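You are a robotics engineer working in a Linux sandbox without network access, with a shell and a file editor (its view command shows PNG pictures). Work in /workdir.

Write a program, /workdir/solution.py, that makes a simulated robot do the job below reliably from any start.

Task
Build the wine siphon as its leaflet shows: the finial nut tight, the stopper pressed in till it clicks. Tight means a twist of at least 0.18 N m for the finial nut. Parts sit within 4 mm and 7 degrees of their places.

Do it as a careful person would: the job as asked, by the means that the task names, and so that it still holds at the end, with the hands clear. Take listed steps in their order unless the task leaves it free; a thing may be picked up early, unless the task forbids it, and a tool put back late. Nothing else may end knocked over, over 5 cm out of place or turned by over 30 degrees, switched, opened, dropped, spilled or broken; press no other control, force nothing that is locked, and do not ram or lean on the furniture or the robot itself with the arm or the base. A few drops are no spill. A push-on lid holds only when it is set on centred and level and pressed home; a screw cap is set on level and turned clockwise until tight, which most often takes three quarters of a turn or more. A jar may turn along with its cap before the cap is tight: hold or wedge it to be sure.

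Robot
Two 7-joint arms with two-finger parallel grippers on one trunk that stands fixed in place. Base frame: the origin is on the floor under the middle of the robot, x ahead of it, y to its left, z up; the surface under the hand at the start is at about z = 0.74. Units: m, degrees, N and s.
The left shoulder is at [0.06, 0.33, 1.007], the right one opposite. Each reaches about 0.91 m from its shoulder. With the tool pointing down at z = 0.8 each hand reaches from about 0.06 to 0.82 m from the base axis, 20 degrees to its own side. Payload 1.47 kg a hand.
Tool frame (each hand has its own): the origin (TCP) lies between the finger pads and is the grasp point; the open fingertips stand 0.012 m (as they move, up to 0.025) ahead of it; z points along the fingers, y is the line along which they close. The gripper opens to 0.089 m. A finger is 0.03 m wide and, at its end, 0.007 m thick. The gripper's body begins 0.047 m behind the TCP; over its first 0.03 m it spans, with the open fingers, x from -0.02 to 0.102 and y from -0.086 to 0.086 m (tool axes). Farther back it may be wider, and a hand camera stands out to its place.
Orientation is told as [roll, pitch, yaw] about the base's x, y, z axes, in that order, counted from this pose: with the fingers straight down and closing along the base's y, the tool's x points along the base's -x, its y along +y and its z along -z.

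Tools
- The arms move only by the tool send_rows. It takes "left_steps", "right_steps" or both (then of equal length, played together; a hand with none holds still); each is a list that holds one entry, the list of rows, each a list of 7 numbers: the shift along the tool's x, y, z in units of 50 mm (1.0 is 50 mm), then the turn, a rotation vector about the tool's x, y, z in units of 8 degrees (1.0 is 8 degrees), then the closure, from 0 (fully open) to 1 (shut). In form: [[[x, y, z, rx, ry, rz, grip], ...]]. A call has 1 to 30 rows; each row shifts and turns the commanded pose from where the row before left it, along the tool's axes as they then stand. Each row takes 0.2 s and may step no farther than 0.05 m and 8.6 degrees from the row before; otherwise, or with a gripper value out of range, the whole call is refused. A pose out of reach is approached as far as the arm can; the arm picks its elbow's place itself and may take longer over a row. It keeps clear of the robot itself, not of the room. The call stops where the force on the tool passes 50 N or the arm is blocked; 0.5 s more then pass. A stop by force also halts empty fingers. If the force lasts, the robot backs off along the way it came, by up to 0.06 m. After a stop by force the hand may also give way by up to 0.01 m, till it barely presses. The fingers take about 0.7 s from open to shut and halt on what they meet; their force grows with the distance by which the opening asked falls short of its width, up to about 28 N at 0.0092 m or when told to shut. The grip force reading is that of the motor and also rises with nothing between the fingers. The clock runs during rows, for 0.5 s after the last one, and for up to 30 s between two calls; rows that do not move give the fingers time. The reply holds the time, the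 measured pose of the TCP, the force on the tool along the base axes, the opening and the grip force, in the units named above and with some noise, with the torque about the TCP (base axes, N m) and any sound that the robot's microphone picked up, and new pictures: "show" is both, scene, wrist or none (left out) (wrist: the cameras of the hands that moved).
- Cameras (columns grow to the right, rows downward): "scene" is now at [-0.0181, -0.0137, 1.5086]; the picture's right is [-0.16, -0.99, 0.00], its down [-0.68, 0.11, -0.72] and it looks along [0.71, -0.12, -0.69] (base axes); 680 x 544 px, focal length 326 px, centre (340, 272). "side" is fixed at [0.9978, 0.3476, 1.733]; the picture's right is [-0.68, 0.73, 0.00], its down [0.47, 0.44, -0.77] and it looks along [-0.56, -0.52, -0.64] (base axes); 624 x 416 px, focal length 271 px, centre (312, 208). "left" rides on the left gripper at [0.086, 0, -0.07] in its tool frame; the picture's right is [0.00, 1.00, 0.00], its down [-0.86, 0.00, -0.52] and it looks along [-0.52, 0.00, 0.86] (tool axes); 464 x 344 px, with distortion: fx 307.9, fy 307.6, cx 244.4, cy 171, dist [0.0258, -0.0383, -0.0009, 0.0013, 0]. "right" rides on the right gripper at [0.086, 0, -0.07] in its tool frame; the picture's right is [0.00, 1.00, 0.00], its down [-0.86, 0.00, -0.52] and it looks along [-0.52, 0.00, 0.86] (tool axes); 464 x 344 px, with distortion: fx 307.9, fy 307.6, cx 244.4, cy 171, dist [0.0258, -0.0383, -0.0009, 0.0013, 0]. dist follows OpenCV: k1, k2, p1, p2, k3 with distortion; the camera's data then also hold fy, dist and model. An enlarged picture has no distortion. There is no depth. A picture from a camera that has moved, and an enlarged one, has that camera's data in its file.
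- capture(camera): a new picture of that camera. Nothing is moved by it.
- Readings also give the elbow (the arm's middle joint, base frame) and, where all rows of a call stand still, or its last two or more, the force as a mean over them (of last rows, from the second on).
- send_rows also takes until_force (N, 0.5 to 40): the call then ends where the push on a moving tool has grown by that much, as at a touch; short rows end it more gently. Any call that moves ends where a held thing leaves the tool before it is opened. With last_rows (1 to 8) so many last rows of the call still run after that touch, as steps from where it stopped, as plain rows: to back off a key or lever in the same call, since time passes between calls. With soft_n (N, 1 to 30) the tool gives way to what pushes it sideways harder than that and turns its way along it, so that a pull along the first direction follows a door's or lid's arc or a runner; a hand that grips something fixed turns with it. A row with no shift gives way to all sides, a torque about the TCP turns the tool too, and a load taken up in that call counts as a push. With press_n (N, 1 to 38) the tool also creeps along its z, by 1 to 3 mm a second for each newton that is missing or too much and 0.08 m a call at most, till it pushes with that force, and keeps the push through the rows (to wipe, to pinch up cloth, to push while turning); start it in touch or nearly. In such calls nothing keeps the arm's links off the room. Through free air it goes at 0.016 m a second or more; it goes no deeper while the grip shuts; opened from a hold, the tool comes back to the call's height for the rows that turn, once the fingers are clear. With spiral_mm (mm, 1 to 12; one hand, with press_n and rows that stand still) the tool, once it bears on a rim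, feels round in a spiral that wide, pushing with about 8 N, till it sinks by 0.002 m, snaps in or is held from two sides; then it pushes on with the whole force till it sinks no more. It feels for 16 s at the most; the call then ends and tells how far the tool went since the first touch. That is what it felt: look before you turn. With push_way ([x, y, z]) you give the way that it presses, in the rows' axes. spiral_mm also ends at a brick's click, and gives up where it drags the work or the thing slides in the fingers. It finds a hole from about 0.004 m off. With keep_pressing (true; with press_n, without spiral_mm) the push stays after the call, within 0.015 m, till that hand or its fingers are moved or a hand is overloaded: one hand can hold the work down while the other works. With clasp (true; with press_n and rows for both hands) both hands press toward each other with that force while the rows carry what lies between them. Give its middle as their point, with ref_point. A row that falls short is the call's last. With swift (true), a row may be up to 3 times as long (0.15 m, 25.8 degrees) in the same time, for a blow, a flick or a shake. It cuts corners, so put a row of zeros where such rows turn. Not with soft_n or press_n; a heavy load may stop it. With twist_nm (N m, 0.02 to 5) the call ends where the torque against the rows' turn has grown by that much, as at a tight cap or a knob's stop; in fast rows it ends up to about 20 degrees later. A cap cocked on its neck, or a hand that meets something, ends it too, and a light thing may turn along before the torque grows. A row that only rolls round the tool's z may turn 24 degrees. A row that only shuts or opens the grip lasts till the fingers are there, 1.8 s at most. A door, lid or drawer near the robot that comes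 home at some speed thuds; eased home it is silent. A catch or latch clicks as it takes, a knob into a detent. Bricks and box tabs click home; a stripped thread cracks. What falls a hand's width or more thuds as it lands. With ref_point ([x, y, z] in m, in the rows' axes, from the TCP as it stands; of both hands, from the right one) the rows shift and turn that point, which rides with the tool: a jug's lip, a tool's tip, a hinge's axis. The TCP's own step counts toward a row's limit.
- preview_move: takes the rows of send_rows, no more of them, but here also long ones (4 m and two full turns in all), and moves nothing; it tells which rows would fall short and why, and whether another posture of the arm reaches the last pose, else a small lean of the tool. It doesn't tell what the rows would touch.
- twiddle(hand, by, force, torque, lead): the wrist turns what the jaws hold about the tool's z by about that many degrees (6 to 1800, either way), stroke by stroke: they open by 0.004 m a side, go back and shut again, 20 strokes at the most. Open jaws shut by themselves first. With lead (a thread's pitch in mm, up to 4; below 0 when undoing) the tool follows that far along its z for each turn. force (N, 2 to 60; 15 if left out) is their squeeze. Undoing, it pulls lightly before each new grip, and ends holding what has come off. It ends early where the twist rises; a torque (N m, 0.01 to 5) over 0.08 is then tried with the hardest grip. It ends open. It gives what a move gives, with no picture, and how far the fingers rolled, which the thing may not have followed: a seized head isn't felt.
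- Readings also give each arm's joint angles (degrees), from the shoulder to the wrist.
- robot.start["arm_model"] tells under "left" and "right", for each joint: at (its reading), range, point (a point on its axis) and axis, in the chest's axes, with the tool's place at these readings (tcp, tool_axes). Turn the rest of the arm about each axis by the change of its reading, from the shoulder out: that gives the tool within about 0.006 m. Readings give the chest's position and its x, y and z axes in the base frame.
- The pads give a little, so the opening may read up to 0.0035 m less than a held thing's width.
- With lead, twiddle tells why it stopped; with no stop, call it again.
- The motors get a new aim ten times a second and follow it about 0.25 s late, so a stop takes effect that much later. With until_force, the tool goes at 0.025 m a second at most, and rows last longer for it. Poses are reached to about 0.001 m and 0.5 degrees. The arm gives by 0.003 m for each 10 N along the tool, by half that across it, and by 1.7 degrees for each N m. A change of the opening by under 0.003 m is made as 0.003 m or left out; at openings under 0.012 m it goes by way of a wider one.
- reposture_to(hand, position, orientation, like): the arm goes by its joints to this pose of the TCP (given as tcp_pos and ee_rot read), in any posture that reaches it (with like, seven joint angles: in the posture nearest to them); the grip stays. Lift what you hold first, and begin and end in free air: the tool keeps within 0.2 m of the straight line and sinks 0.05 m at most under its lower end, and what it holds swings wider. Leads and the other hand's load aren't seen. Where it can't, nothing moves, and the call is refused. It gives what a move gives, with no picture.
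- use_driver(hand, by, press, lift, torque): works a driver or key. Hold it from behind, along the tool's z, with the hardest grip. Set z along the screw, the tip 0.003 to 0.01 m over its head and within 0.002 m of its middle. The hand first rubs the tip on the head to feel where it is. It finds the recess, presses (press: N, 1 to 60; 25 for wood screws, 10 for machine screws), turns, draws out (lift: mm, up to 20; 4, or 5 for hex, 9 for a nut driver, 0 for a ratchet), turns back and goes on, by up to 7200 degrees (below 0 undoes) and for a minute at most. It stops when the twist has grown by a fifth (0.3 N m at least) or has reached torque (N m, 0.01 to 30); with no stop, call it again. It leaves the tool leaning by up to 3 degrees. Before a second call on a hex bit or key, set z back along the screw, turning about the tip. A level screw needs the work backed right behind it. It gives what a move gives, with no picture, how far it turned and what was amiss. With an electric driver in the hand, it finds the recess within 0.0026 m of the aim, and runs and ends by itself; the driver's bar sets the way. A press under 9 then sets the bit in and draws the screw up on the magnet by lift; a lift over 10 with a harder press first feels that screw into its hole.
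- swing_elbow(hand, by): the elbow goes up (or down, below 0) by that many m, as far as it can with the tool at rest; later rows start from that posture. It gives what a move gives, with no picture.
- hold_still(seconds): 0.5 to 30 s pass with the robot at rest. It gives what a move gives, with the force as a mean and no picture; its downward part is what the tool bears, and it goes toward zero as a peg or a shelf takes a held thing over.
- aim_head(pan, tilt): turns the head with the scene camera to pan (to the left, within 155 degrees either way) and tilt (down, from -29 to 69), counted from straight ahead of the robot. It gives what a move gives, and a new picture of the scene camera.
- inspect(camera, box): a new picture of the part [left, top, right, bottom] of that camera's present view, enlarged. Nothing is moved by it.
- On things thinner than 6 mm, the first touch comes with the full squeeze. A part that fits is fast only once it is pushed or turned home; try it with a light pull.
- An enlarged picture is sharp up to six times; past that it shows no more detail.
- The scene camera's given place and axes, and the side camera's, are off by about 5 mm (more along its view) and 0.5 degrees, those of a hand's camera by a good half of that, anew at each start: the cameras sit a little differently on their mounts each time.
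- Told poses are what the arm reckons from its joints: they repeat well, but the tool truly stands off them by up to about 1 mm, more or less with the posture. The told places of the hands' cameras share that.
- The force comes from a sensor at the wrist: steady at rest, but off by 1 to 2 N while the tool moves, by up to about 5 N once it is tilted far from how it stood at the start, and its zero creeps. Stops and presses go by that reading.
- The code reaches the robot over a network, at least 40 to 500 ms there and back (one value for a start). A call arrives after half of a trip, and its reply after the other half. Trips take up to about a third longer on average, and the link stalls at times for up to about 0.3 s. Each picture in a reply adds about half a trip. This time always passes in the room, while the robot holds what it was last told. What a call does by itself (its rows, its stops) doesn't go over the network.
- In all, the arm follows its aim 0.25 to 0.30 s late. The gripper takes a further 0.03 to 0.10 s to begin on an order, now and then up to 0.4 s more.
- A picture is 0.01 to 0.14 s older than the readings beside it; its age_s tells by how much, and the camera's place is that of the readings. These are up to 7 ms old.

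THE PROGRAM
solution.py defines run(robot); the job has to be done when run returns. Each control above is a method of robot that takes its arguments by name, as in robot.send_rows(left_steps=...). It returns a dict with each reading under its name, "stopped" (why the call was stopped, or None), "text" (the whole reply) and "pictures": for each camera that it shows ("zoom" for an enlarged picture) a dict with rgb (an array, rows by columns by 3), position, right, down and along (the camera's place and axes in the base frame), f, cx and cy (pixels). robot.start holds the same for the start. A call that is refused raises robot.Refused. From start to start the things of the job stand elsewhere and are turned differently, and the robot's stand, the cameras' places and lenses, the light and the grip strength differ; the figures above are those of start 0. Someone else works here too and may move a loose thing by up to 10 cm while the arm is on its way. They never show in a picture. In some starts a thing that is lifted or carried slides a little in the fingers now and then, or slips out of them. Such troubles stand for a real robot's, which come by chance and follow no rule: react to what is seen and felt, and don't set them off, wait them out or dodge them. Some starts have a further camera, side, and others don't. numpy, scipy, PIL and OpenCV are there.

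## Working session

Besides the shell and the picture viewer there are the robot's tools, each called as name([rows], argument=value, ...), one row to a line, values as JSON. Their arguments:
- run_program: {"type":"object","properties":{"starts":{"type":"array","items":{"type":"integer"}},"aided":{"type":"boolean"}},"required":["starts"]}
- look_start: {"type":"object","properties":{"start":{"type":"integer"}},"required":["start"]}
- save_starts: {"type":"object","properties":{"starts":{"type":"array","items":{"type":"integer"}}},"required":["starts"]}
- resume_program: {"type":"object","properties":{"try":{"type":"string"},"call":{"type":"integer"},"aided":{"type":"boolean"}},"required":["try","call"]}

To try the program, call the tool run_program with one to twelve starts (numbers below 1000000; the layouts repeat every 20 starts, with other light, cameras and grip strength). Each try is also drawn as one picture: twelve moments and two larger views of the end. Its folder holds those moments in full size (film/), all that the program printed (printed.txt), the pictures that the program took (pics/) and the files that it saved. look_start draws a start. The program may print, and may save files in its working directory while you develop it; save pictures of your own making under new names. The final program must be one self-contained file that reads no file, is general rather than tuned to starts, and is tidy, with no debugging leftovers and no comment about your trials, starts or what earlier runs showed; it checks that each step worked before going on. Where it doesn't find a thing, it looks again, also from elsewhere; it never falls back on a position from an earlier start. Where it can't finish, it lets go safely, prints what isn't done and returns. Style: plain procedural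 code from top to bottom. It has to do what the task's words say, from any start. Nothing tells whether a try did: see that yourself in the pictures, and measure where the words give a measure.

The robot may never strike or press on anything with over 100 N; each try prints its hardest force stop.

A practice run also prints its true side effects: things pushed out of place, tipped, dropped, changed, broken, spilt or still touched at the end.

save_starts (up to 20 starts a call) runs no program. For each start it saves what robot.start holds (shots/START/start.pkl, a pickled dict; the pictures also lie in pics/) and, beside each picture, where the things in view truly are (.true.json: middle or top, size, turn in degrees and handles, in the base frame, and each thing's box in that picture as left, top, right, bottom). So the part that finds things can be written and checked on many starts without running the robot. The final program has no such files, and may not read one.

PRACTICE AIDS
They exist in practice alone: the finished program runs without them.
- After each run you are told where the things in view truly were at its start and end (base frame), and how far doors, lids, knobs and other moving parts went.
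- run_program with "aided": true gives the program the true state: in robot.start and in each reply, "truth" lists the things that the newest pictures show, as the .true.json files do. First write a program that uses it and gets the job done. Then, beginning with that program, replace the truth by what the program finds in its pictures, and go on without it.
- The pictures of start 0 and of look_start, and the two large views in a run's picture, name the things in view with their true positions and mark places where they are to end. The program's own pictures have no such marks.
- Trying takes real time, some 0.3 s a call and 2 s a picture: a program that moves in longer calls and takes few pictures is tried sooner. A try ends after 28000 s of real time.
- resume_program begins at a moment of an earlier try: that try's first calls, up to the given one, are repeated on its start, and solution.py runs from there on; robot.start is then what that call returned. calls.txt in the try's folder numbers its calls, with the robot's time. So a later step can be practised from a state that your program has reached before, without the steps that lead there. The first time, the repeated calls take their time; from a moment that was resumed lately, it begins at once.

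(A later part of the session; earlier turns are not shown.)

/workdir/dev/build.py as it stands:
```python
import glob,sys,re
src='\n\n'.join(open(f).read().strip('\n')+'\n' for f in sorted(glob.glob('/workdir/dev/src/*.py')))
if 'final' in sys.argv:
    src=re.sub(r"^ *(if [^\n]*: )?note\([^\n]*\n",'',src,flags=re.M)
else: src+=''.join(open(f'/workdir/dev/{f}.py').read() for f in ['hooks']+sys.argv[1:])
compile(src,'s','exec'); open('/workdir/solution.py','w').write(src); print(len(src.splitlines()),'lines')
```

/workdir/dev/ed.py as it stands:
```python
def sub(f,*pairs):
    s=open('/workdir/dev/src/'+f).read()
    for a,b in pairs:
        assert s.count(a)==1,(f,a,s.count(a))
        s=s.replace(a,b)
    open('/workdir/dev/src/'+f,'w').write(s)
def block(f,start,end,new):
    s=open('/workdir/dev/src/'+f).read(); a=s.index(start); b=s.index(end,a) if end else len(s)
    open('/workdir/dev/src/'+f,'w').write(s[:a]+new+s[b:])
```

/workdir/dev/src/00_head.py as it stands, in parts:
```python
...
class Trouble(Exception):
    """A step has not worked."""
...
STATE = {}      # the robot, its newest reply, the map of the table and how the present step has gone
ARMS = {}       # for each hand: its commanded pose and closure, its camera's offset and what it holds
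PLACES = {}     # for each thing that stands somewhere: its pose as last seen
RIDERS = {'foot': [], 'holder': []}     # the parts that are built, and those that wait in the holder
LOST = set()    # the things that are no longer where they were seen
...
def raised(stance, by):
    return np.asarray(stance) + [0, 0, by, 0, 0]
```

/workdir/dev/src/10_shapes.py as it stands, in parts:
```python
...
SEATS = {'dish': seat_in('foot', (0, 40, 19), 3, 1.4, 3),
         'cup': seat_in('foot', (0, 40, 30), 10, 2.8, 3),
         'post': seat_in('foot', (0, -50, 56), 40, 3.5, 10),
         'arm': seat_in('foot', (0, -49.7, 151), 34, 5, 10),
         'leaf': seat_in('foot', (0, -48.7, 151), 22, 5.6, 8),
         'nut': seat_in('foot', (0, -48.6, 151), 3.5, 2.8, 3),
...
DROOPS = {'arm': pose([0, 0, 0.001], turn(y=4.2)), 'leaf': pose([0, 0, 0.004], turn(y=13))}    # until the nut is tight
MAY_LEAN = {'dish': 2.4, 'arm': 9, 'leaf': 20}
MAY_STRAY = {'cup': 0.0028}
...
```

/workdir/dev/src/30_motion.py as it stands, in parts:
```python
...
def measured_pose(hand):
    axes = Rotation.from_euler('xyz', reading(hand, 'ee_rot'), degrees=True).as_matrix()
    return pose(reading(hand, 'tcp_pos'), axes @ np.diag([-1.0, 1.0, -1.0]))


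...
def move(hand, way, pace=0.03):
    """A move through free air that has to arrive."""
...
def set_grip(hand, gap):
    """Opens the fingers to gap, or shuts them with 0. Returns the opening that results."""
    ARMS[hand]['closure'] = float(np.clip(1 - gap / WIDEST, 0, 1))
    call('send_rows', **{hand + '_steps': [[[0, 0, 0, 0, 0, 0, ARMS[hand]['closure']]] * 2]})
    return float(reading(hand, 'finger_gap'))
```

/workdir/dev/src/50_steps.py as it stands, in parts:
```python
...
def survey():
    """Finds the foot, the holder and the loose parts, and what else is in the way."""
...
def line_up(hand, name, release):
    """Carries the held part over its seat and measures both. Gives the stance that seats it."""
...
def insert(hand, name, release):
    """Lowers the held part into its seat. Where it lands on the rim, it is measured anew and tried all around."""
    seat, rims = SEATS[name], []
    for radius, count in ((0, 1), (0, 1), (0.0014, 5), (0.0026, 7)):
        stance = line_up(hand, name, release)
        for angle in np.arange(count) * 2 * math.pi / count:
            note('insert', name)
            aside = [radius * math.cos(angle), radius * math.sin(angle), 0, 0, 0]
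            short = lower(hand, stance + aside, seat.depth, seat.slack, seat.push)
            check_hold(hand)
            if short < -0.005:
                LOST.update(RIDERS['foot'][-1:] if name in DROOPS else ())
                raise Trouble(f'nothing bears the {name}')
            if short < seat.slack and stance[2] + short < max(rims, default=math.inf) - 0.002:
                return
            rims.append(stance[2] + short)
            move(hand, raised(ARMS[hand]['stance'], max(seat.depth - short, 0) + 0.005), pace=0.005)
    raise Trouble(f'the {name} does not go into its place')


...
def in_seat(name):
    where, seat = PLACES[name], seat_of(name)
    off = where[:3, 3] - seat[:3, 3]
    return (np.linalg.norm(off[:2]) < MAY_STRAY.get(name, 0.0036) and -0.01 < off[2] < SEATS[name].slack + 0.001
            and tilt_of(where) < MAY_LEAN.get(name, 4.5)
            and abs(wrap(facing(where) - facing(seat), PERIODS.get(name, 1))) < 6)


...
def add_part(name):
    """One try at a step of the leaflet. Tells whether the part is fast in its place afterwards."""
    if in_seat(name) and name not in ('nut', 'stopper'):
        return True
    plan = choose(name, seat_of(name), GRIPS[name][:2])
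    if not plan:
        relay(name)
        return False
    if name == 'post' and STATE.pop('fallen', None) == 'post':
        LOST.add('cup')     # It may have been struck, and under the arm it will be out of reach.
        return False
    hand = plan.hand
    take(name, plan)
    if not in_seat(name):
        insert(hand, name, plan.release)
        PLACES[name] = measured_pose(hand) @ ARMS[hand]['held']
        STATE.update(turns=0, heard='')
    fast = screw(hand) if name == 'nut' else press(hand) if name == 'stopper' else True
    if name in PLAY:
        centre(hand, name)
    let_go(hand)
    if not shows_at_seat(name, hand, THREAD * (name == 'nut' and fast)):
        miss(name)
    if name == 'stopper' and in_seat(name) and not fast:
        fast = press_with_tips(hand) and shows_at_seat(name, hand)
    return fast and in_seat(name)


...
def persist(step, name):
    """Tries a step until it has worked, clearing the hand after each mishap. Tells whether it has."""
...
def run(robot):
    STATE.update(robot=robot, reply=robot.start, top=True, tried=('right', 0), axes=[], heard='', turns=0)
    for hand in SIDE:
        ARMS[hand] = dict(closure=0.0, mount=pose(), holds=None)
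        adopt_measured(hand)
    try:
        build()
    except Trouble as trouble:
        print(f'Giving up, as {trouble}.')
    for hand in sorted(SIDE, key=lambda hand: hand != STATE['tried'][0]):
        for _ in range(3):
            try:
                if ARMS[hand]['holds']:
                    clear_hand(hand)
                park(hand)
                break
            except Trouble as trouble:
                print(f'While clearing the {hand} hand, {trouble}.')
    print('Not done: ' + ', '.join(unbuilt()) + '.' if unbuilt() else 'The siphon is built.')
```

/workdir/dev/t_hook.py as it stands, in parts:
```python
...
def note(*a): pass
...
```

View /tmp/a.png

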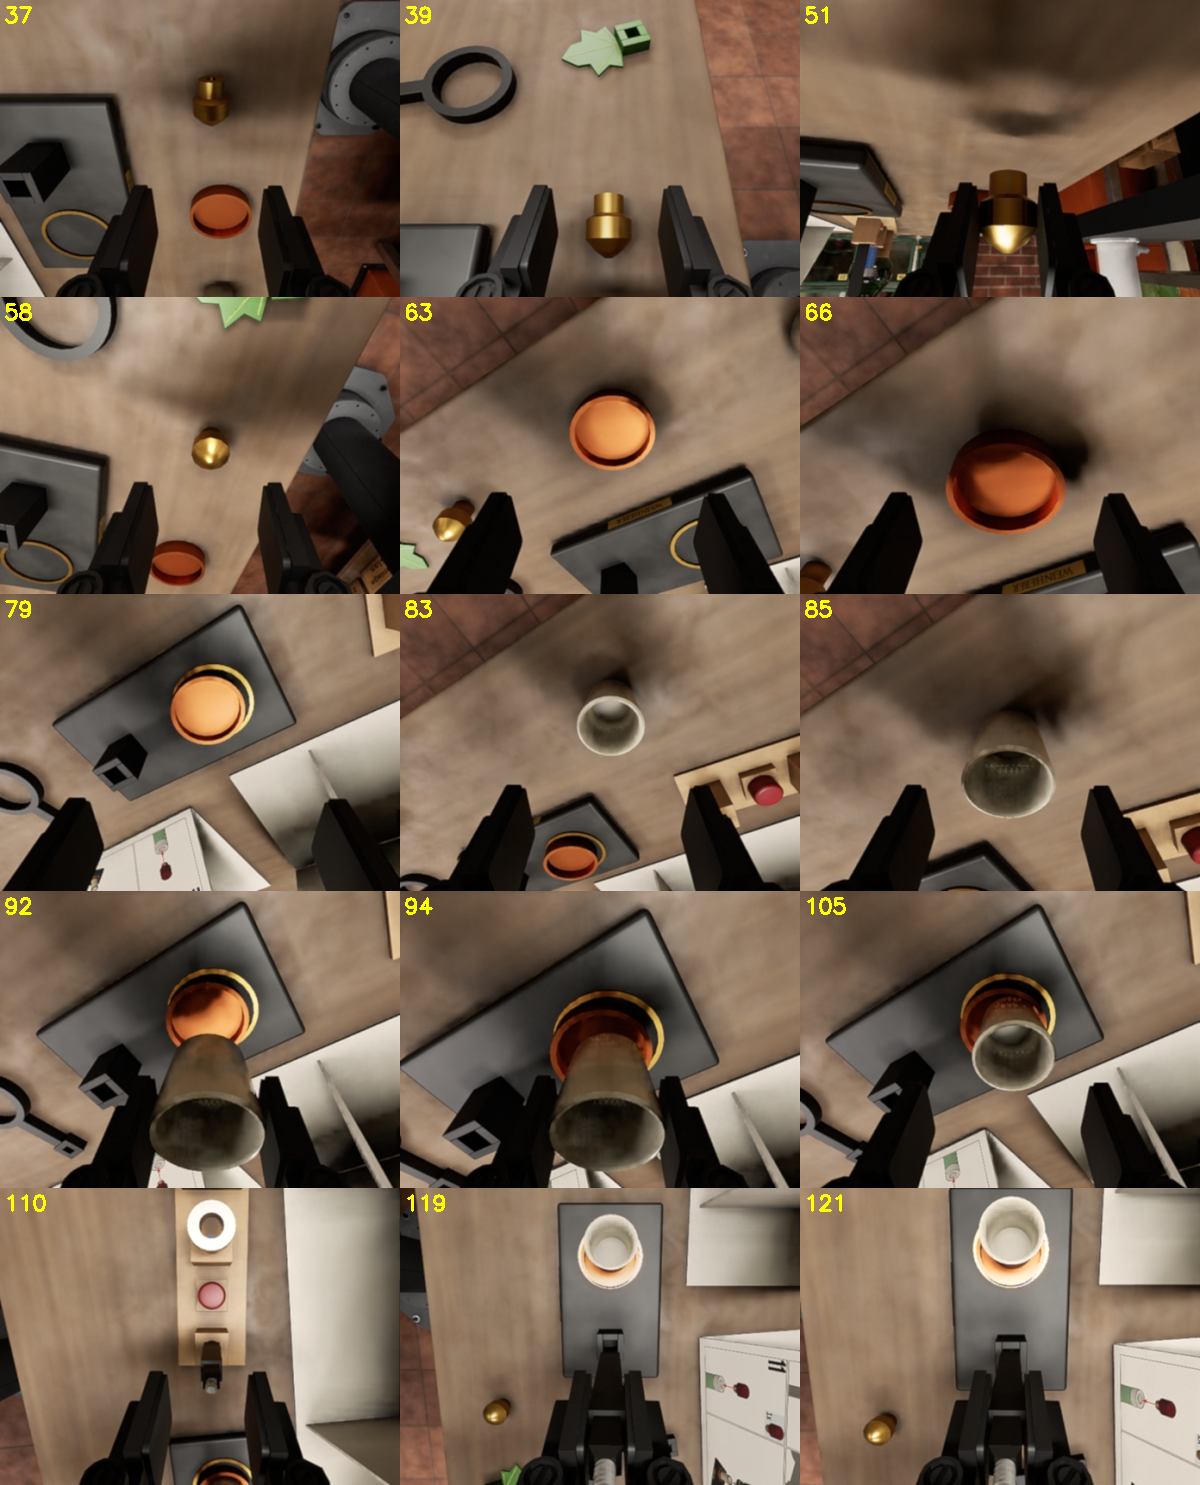

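```bash
cd /workdir/dev; python3 - <<'E'
from ed import *
sub('50_steps.py',
("""    if in_seat(name) and name not in ('nut', 'stopper'):
        return True
""","""    doubtful = name == STATE['fallen'] and name in SHALLOW
    if in_seat(name) and not doubtful and name not in ('nut', 'stopper'):
        return True
"""),
("""    if name == 'post' and STATE.pop('fallen', None) == 'post':
        LOST.add('cup')     # It may have been struck, and under the arm it will be out of reach.
        return False
""","""    if name == STATE['fallen'] and name in ('post', 'arm'):
        STATE['fallen'] = None
        LOST.add('cup')     # It may have been struck, and under the arm it will be out of reach.
        return False
"""),
("""    if not in_seat(name):
        insert(hand, name, plan.release)
        PLACES[name] = measured_pose(hand) @ ARMS[hand]['held']
        STATE.update(turns=0, heard='')
""","""    if doubtful or not in_seat(name):
        insert(hand, name, plan.release)
        PLACES[name] = measured_pose(hand) @ ARMS[hand]['held']
        STATE.update(turns=0, heard='', fallen=None)
"""),
("axes=[], heard='', turns=0)", "axes=[], heard='', turns=0, fallen=None)"),
("""                LOST.update(RIDERS['foot'][-1:] if name in DROOPS else ())
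""","""                LOST.update([BEARERS[name]] if name in BEARERS else [])
"""))
sub('10_shapes.py',
("MAY_LEAN = {", "BEARERS = {'arm': 'post', 'leaf': 'arm'}\nSHALLOW = ('dish', 'cup')       # These are not guided into place if they fall, and are then set anew.\nMAY_LEAN = {"))
E
cat > x_rim.py <<'E'

# ================================================================ parts let go over their seats
_insert = insert
_DROP = {'dish': (0.0022, 0.004), 'cup': (0.002, 0.004), 'arm': (0.05, 0.0)}
def insert(hand, name, release):
    if name not in _DROP: return _insert(hand, name, release)
    aside, up = _DROP.pop(name); st = line_up(hand, name, release); a = np.random.rand() * 6.28 if name != 'arm' else 3.14
    move(hand, raised(st, SEATS[name].depth + 0.011) + [aside * math.cos(a), aside * math.sin(a), 0, 0, 0], pace=0.01)
    if name != 'arm': move(hand, raised(st, up) + [aside * math.cos(a), aside * math.sin(a), 0, 0, 0], pace=0.003)
    set_grip(hand, ARMS[hand]['grip'].opening); note('INJECT drop', name)
    raise Trouble('an emulated slip')
def build():
    survey()
    for name in ('dish', 'cup', 'post', 'arm'):
        note('RESULT', name, persist(build_up_to, name), RIDERS['foot'], {n: (_TRUTH[n]['centre'], _TRUTH[n]['tilt']) for n in ('dish', 'cup', 'foot')})
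E
python3 build.py x_rim
```

```text
1974 lines
```

run_program(starts=[8100,614], aided=true)

```text
start 8100: the program ran to its end; ended at 484 s after 203 calls; force stops 0; side effects: ws finial on the floor; picture: runs/048_start8100/film.png
truly, at the start (base frame, m): copper drip dish middle [0.495, -0.07, 0.747], turned -24.0 degrees; stoneware tasting cup middle [0.498, 0.073, 0.764], turned 38.0 degrees; square iron post middle [0.633, 0.108, 0.813], turned -96.0 degrees; ring arm middle [0.644, -0.285, 0.746], turned 11.0 degrees; iron vine leaf middle [0.508, -0.331, 0.746], turned 18.0 degrees; cork ring middle [0.671, -0.467, 0.749], turned -94.0 degrees; siphon flask middle [0.65, 0.282, 0.823], turned 84.0 degrees; ice tube middle [0.642, 0.202, 0.786], turned 84.0 degrees; finial nut middle [0.503, -0.183, 0.753], turned -90.0 degrees; siphon foot middle [0.63, -0.09, 0.768], turned -90.0 degrees
truly, at the end (base frame, m): copper drip dish middle [0.63, -0.048, 0.763], turned 6.0 degrees; stoneware tasting cup middle [0.63, -0.048, 0.784], turned 54.0 degrees; square iron post middle [0.63, -0.139, 0.824], turned -90.0 degrees; ring arm middle [0.63, -0.083, 0.86], turned -90.0 degrees; iron vine leaf middle [0.508, -0.331, 0.746], turned 18.0 degrees; cork ring middle [0.671, -0.467, 0.749], turned -94.0 degrees; siphon flask middle [0.65, 0.282, 0.823], turned 84.0 degrees; ice tube middle [0.642, 0.202, 0.786], turned 84.0 degrees; finial nut middle [0.328, -0.383, 0.014], turned -84.0 degrees
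Not done: leaf, nut, cork, flask, tube, stopper.

start 614: the program ran to its end; ended at 497 s after 219 calls; force stops 0; side effects: none; picture: runs/048_start614/film.png
truly, at the start (base frame, m): copper drip dish middle [0.461, 0.216, 0.747], turned 92.0 degrees; stoneware tasting cup middle [0.479, 0.339, 0.764], turned -66.0 degrees; square iron post middle [0.591, 0.2, 0.813], turned -92.0 degrees; ring arm middle [0.52, -0.224, 0.746], turned -19.0 degrees; iron vine leaf middle [0.466, 0.07, 0.746], turned 98.0 degrees; cork ring middle [0.632, -0.369, 0.749], turned -119.0 degrees; siphon flask middle [0.596, 0.375, 0.823], turned 88.0 degrees; ice tube middle [0.594, 0.295, 0.786], turned 88.0 degrees; finial nut middle [0.442, -0.363, 0.753], turned -45.0 degrees; tube stopper middle [0.592, 0.248, 0.757], turned 88.0 degrees; parts holder middle [0.594, 0.292, 0.768], turned -92.0 degrees; tap leaflet middle [0.761, 0.28, 0.873], turned 90.0 degrees; siphon foot middle [0.58, 0.06, 0.768], turned -90.0 degrees; siphon leaflet middle [0.811, -0.189, 0.873], turned -94.0 degrees
truly, at the end (base frame, m): copper drip dish middle [0.581, 0.1, 0.763], turned 90.0 degrees; stoneware tasting cup middle [0.58, 0.099, 0.784], turned -108.0 degrees; square iron post middle [0.58, 0.011, 0.824], turned -90.0 degrees; ring arm middle [0.58, 0.067, 0.86], turned -90.0 degrees; iron vine leaf middle [0.465, 0.07, 0.746], turned 98.0 degrees; cork ring middle [0.632, -0.369, 0.749], turned -119.0 degrees; siphon flask middle [0.596, 0.375, 0.823], turned 88.0 degrees; ice tube middle [0.594, 0.295, 0.786], turned 88.0 degrees; finial nut middle [0.442, -0.363, 0.753], turned -45.0 degrees; tube stopper middle [0.592, 0.248, 0.757], turned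 88.0 degrees; basket pin middle [0.635, -0.47, 0.769], turned 90.0 degrees; parts holder middle [0.594, 0.292, 0.768], turned -92.0 degrees; basket pin middle [0.635, -0.52, 0.769], turned 90.0 degrees; pin block middle [0.635, -0.495, 0.751], turned 90.0 degrees
Not done: leaf, nut, cork, flask, tube, stopper.
```

```bash
cd /workdir; for s in 8100 614; do echo == $s; grep -E "INJECT|RESULT|TROUBLE|STOP|HEARD|gripped|plan|drag|CRASH|Error|sits|fallen|lower|SLID" runs/048_start$s/log.txt | cut -c1-230; done
```

```text
== 8100
  47.4 L8 plan dish right [  0.491  -0.07    0.767 -30.      0.   ] [  0.627  -0.051   0.783 -30.495   0.   ] [-2.5  0.  17.2] [0.     0.     0.0095] 0.076
  86.1 L10 gripped dish 0.0577 [-0.2 -0.4  0.7  0.2  0. ] [  64.   30.  -33.  119.   26.   38. -137.] [ 0.17 -0.18  1.24]
  97.7 L12 INJECT drop dish
  97.7 L12 TROUBLE dish an emulated slip
 105.4 L13 sits dish 0.84 [0.9 1.7 0. ] 1.6 True
 105.4 L13 plan dish right [  0.631  -0.046   0.783 -74.956   0.   ] [  0.629  -0.048   0.783 -44.949   0.   ] [-2.5  0.  17.2] [0.     0.     0.0095] 0.076
 118.1 L15 gripped dish 0.0571 [ 0.3  0.2  0.9 -0.1 -0. ] [ 52.  51. -36.  82.  33.  57. -97.] [ 0.24 -0.15  1.16]
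 130.8 L17 lower 3 True -0.5 [ 0.1 -0.4  0.6]
 134.3 L18 sits dish 0.87 [-0.7  1.6 -0. ] 0.2 True
 134.3 L18 RESULT dish True ['dish'] {'dish': ([0.63, -0.048, 0.763], 0), 'cup': ([0.498, 0.073, 0.764], 0), 'foot': ([0.63, -0.09, 0.768], 0)}
 134.3 L18 plan cup right [  0.498   0.071   0.792 -30.      0.   ] [  0.63   -0.05    0.812 -30.007   0.   ] [ 0.   0.  10.1] [0.    0.    0.042] 0.066
 149.1 L20 gripped cup 0.0452 [ 0.8  0.3  1.  -0.1 -0.1] [  66.   40.  -28.   96.   23.   50. -122.] [ 0.17 -0.14  1.2 ]
 161.8 L22 INJECT drop cup
 161.8 L22 TROUBLE cup an emulated slip
 169.6 L23 sits cup 0.75 [ 1.6 -0.6  0. ] 0.4 True
 169.6 L23 plan cup right [  0.632  -0.051   0.812 -75.021   0.   ] [  0.63   -0.05    0.812 -60.021   0.   ] [ 0.   0.  10.1] [0.    0.    0.042] 0.066
 187.0 L25 gripped cup 0.0452 [-0.2  0.3  0.  -0.   0. ] [ 52.  48. -36.  82.  31.  60. -96.] [ 0.24 -0.16  1.17]
 204.2 L27 lower 3 True 0.1 [0.3 0.4 0.4]
 207.9 L28 sits cup 0.7 [ 0.1  0.4 -0. ] 0.5 True
 207.9 L28 RESULT cup True ['dish', 'cup'] {'dish': ([0.63, -0.048, 0.763], 0), 'cup': ([0.63, -0.049, 0.784], 0), 'foot': ([0.63, -0.09, 0.768], 0)}
 207.9 L28 plan post right [  0.631   0.1     0.848 -96.074 -22.   ] [  0.63   -0.144   0.859 -90.005 -22.   ] [ 0.   0.  11.7] [0.    0.    0.092] 0.034
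 227.0 L30 gripped post 0.0139 [-0.7 -1.   1.1  0.   0.1] [ 51.  51. -29.  71.  49.  56. -76.] [ 0.24 -0.15  1.15]
 248.0 L32 lower 3 True 2.0 [-0.2 -0.1  1.4]
 249.4 L32 lower 3.5 True 2.0 [-0.3  0.2  1.6]
 251.1 L32 lower 6.75 True 2.0 [-0.2 -0.1  1.9]
 252.9 L32 lower 10 True 2.0 [-0.8  0.   2.3]
 257.7 L33 sits post 0.77 [ 0.1 -0.3  0. ] 0.2 True
 257.7 L33 RESULT post True ['dish', 'cup', 'post'] {'dish': ([0.63, -0.048, 0.763], 0), 'cup': ([0.63, -0.049, 0.784], 0), 'foot': ([0.63, -0.09, 0.768], 0)}
 257.7 L33 plan arm right [   0.663   -0.282    0.771 -169.247  -22.   ] [   0.63    -0.104    0.888 -270.012  -22.   ] [-8.5  0.  22.9] [0.035 0.    0.007] 0.032
 272.5 L35 gripped arm 0.0119 [-0.3 -1.7  0.6  0.1  0.1] [ 42.  41. -38. 111.  65.  24. -53.] [ 0.25 -0.2   1.2 ]
 284.4 L37 HEARD thud
 285.8 L37 INJECT drop arm
 285.8 L37 TROUBLE arm an emulated slip
 286.8 L37 HEARD thud
 307.9 L40 fallen arm [(1.55, [0.503, -0.101, 0.746], 0), (1.55, [0.503, -0.101, 0.746], 0)] [0.32]
 348.9 L43 fallen arm [(1.57, [0.503, -0.101, 0.746], 0), (1.57, [0.503, -0.101, 0.746], 0)] [0.35]
 348.9 L43 plan arm right [  0.501  -0.121   0.768 -95.043   0.   ] [  0.63   -0.102   0.884 -90.039   0.   ] [-1.   0.  20.4] [0.035 0.    0.007] 0.032
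 390.0 L46 fallen cup [(1.27, [0.63, -0.048, 0.785], 0), (0.88, [0.638, -0.052, 0.791], 27)] [1.27]
 422.2 L49 fallen cup [(1.14, [0.63, -0.048, 0.785], 0), (0.89, [0.63, -0.048, 0.785], 1)] [1.14]
 422.2 L49 plan arm right [  0.501  -0.121   0.768 -95.043   0.   ] [  0.63   -0.102   0.884 -90.039   0.   ] [-1.   0.  20.4] [0.035 0.    0.007] 0.032
 454.2 L51 gripped arm 0.0119 [ 0.2  0.6  0.8  0.2 -0.1] [ 72.  33. -47. 122.  38.  41. -86.] [ 0.16 -0.16  1.23]
 475.2 L53 lower 3 True 1.1 [-0.3 -1.1  0.5]
 478.8 L54 sits arm 0.79 [ 0.3 -0.4  0.4] 4.0 True
 478.8 L54 RESULT arm True ['dish', 'post', 'cup', 'arm'] {'dish': ([0.63, -0.048, 0.763], 0), 'cup': ([0.63, -0.048, 0.784], 0), 'foot': ([0.63, -0.09, 0.768], 0)}
== 614
  48.4 L8 plan dish left [ 0.458  0.214  0.767 45.     0.   ] [ 0.578  0.098  0.783 44.845  0.   ] [-2.5  0.  17.2] [0.     0.     0.0095] 0.076
  92.5 L10 gripped dish 0.0562 [-0.7 -0.2 -0.7 -0.  -0.2] [  33.   13.  -16.  140.    7.   28. -124.] [0.16 0.28 1.28]
 106.8 L12 INJECT drop dish
 106.8 L12 TROUBLE dish an emulated slip
 114.7 L13 sits dish 0.81 [-0.1  0.9  0. ] 0.0 True
 114.7 L13 plan dish left [ 0.58   0.099  0.783 89.917  0.   ] [ 0.58   0.098  0.783 89.917  0.   ] [-2.5  0.  17.2] [0.     0.     0.0095] 0.076
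 130.0 L15 gripped dish 0.0581 [ 0.2 -0.4  0.9 -0.1 -0.1] [ 41.  34. -20. 104.  16.  45. -76.] [0.23 0.21 1.22]
 143.0 L17 lower 3 True 0.3 [0.2 0.1 0.5]
 146.7 L18 sits dish 0.85 [ 0.6 -0.9 -0. ] 0.2 True
 146.7 L18 RESULT dish True ['dish'] {'dish': ([0.581, 0.1, 0.763], 0), 'cup': ([0.479, 0.339, 0.764], 0), 'foot': ([0.58, 0.06, 0.768], 0)}
 146.7 L18 plan cup left [ 0.48   0.338  0.792 45.     0.   ] [ 0.581  0.101  0.812 44.973  0.   ] [ 0.   0.  10.1] [0.    0.    0.042] 0.066
 163.8 L20 gripped cup 0.0448 [ 1.1  0.   0.4 -0.4  0.1] [  30.   10.  -30.  139.   10.   32. -143.] [0.16 0.3  1.29]
 180.3 L22 INJECT drop cup
 180.3 L22 TROUBLE cup an emulated slip
 188.5 L23 sits cup 0.74 [-0.8  1.8  0. ] 0.3 True
 188.5 L23 plan cup left [ 0.58   0.102  0.812 89.905  0.   ] [ 0.58   0.1    0.812 44.906  0.   ] [ 0.   0.  10.1] [0.    0.    0.042] 0.066
 207.0 L25 gripped cup 0.0451 [-1.1 -0.9  0.4  0.3  0.2] [ 45.  32. -25. 104.  17.  48. -78.] [0.21 0.21 1.23]
 222.0 L27 lower 3 True 0.4 [0.1 0.1 0.8]
 225.9 L28 sits cup 0.7 [ 0.1 -1.  -0. ] 0.5 True
 225.9 L28 RESULT cup True ['dish', 'cup'] {'dish': ([0.581, 0.1, 0.763], 0), 'cup': ([0.58, 0.099, 0.784], 0), 'foot': ([0.58, 0.06, 0.768], 0)}
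 225.9 L28 plan post left [ 0.59   0.199  0.849 88.319  0.   ] [ 0.58   0.01   0.86  89.905  0.   ] [ 0.   0.  11.7] [0.    0.    0.092] 0.034
 245.3 L30 gripped post 0.0141 [-0.7  0.4  1.3  0.1  0.2] [ 38.  25. -27. 108.  14.  50. -88.] [0.2  0.25 1.25]
 263.3 L32 lower 3 True 0.0 [-0.1  0.1  1.3]
 267.8 L33 sits post 0.68 [-0.1  0.2 -0. ] 0.2 True
 267.8 L33 RESULT post True ['dish', 'cup', 'post'] {'dish': ([0.581, 0.1, 0.763], 0), 'cup': ([0.58, 0.099, 0.784], 0), 'foot': ([0.58, 0.06, 0.768], 0)}
 273.2 L33 plan arm right [  0.539  -0.23    0.767 -19.314   0.   ] [  0.581   0.047   0.884 -90.065   0.   ] [-1.   0.  20.4] [0.035 0.    0.007] 0.032
 290.7 L35 gripped arm 0.0118 [ 0.1  0.4  1.4 -0.1 -0. ] [  15.   22.   -3.  124.    2.   33. -150.] [ 0.22 -0.29  1.26]
 302.0 L37 HEARD thud
 303.2 L37 INJECT drop arm
 303.2 L37 TROUBLE arm an emulated slip
 324.5 L40 fallen arm [(1.24, [0.495, 0.05, 0.754], 17), (1.24, [0.495, 0.05, 0.754], 17)] [0.32]
 324.5 L40 plan arm left [  0.498   0.037   0.778 100.995 -42.   ] [  0.58    0.056   0.888  90.185 -46.   ] [-10.5   0.   23.4] [0.035 0.    0.007] 0.032
 365.8 L43 fallen cup [(1.16, [0.581, 0.099, 0.784], 0), (1.06, [0.581, 0.099, 0.784], 0)] [1.16]
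 396.2 L46 fallen cup [(1.18, [0.581, 0.099, 0.784], 0), (1.08, [0.581, 0.099, 0.784], 0)] [1.18]
 396.2 L46 plan arm left [  0.498   0.037   0.778 100.995 -42.   ] [  0.58    0.056   0.888  90.185 -46.   ] [-10.5   0.   23.4] [0.035 0.    0.007] 0.032
 435.1 L48 gripped arm 0.0118 [-0.7  0.4 -1.7 -0.1  0.1] [  50.   25.  -25.  127.   94.   41. -132.] [0.19 0.22 1.25]
 450.1 L50 lower 3 True 15.6 [ 0.2 -0.1  0. ]
 453.4 L50 lower 3.5 True 15.3 [-0.3 -0.1 -0.1]
 458.9 L50 lower 6.75 False
 480.5 L52 lower 3 True 6.5 [-0.1 -0.2 -0.4]
 485.2 L52 lower 3.5 True -3.7 [-0.2  0.   1.8]
 489.1 L53 sits arm 0.7 [0.7 0.4 0.1] 3.2 True
 489.1 L53 RESULT arm True ['dish', 'post', 'cup', 'arm'] {'dish': ([0.581, 0.1, 0.763], 0), 'cup': ([0.58, 0.099, 0.784], 0), 'foot': ([0.58, 0.06, 0.768], 0)}
```

```bash
cd /workdir/dev; python3 build.py final; python3 lint.py; awk 'length>120' /workdir/solution.py; grep -c "note(" /workdir/solution.py; cp /workdir/solution.py keep/final_049.py; rm -rf keep/src_049; cp -r src keep/src_049; diff keep/final_047.py keep/final_049.py
```

```text
1867 lines
unused top ['run']
0
189a190,191
> BEARERS = {'arm': 'post', 'leaf': 'arm'}
> SHALLOW = ('dish', 'cup')       # These are not guided into place if they fall, and are then set anew.
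1496c1498
<                 LOST.update(RIDERS['foot'][-1:] if name in DROOPS else ())
---
>                 LOST.update([BEARERS[name]] if name in BEARERS else [])
1777c1779,1780
<     if in_seat(name) and name not in ('nut', 'stopper'):
---
>     doubtful = name == STATE['fallen'] and name in SHALLOW
>     if in_seat(name) and not doubtful and name not in ('nut', 'stopper'):
1783c1786,1787
<     if name == 'post' and STATE.pop('fallen', None) == 'post':
---
>     if name == STATE['fallen'] and name in ('post', 'arm'):
>         STATE['fallen'] = None
1788c1792
<     if not in_seat(name):
---
>     if doubtful or not in_seat(name):
1791c1795
<         STATE.update(turns=0, heard='')
---
>         STATE.update(turns=0, heard='', fallen=None)
1846c1850
<     STATE.update(robot=robot, reply=robot.start, top=True, tried=('right', 0), axes=[], heard='', turns=0)
---
>     STATE.update(robot=robot, reply=robot.start, top=True, tried=('right', 0), axes=[], heard='', turns=0, fallen=None)
```

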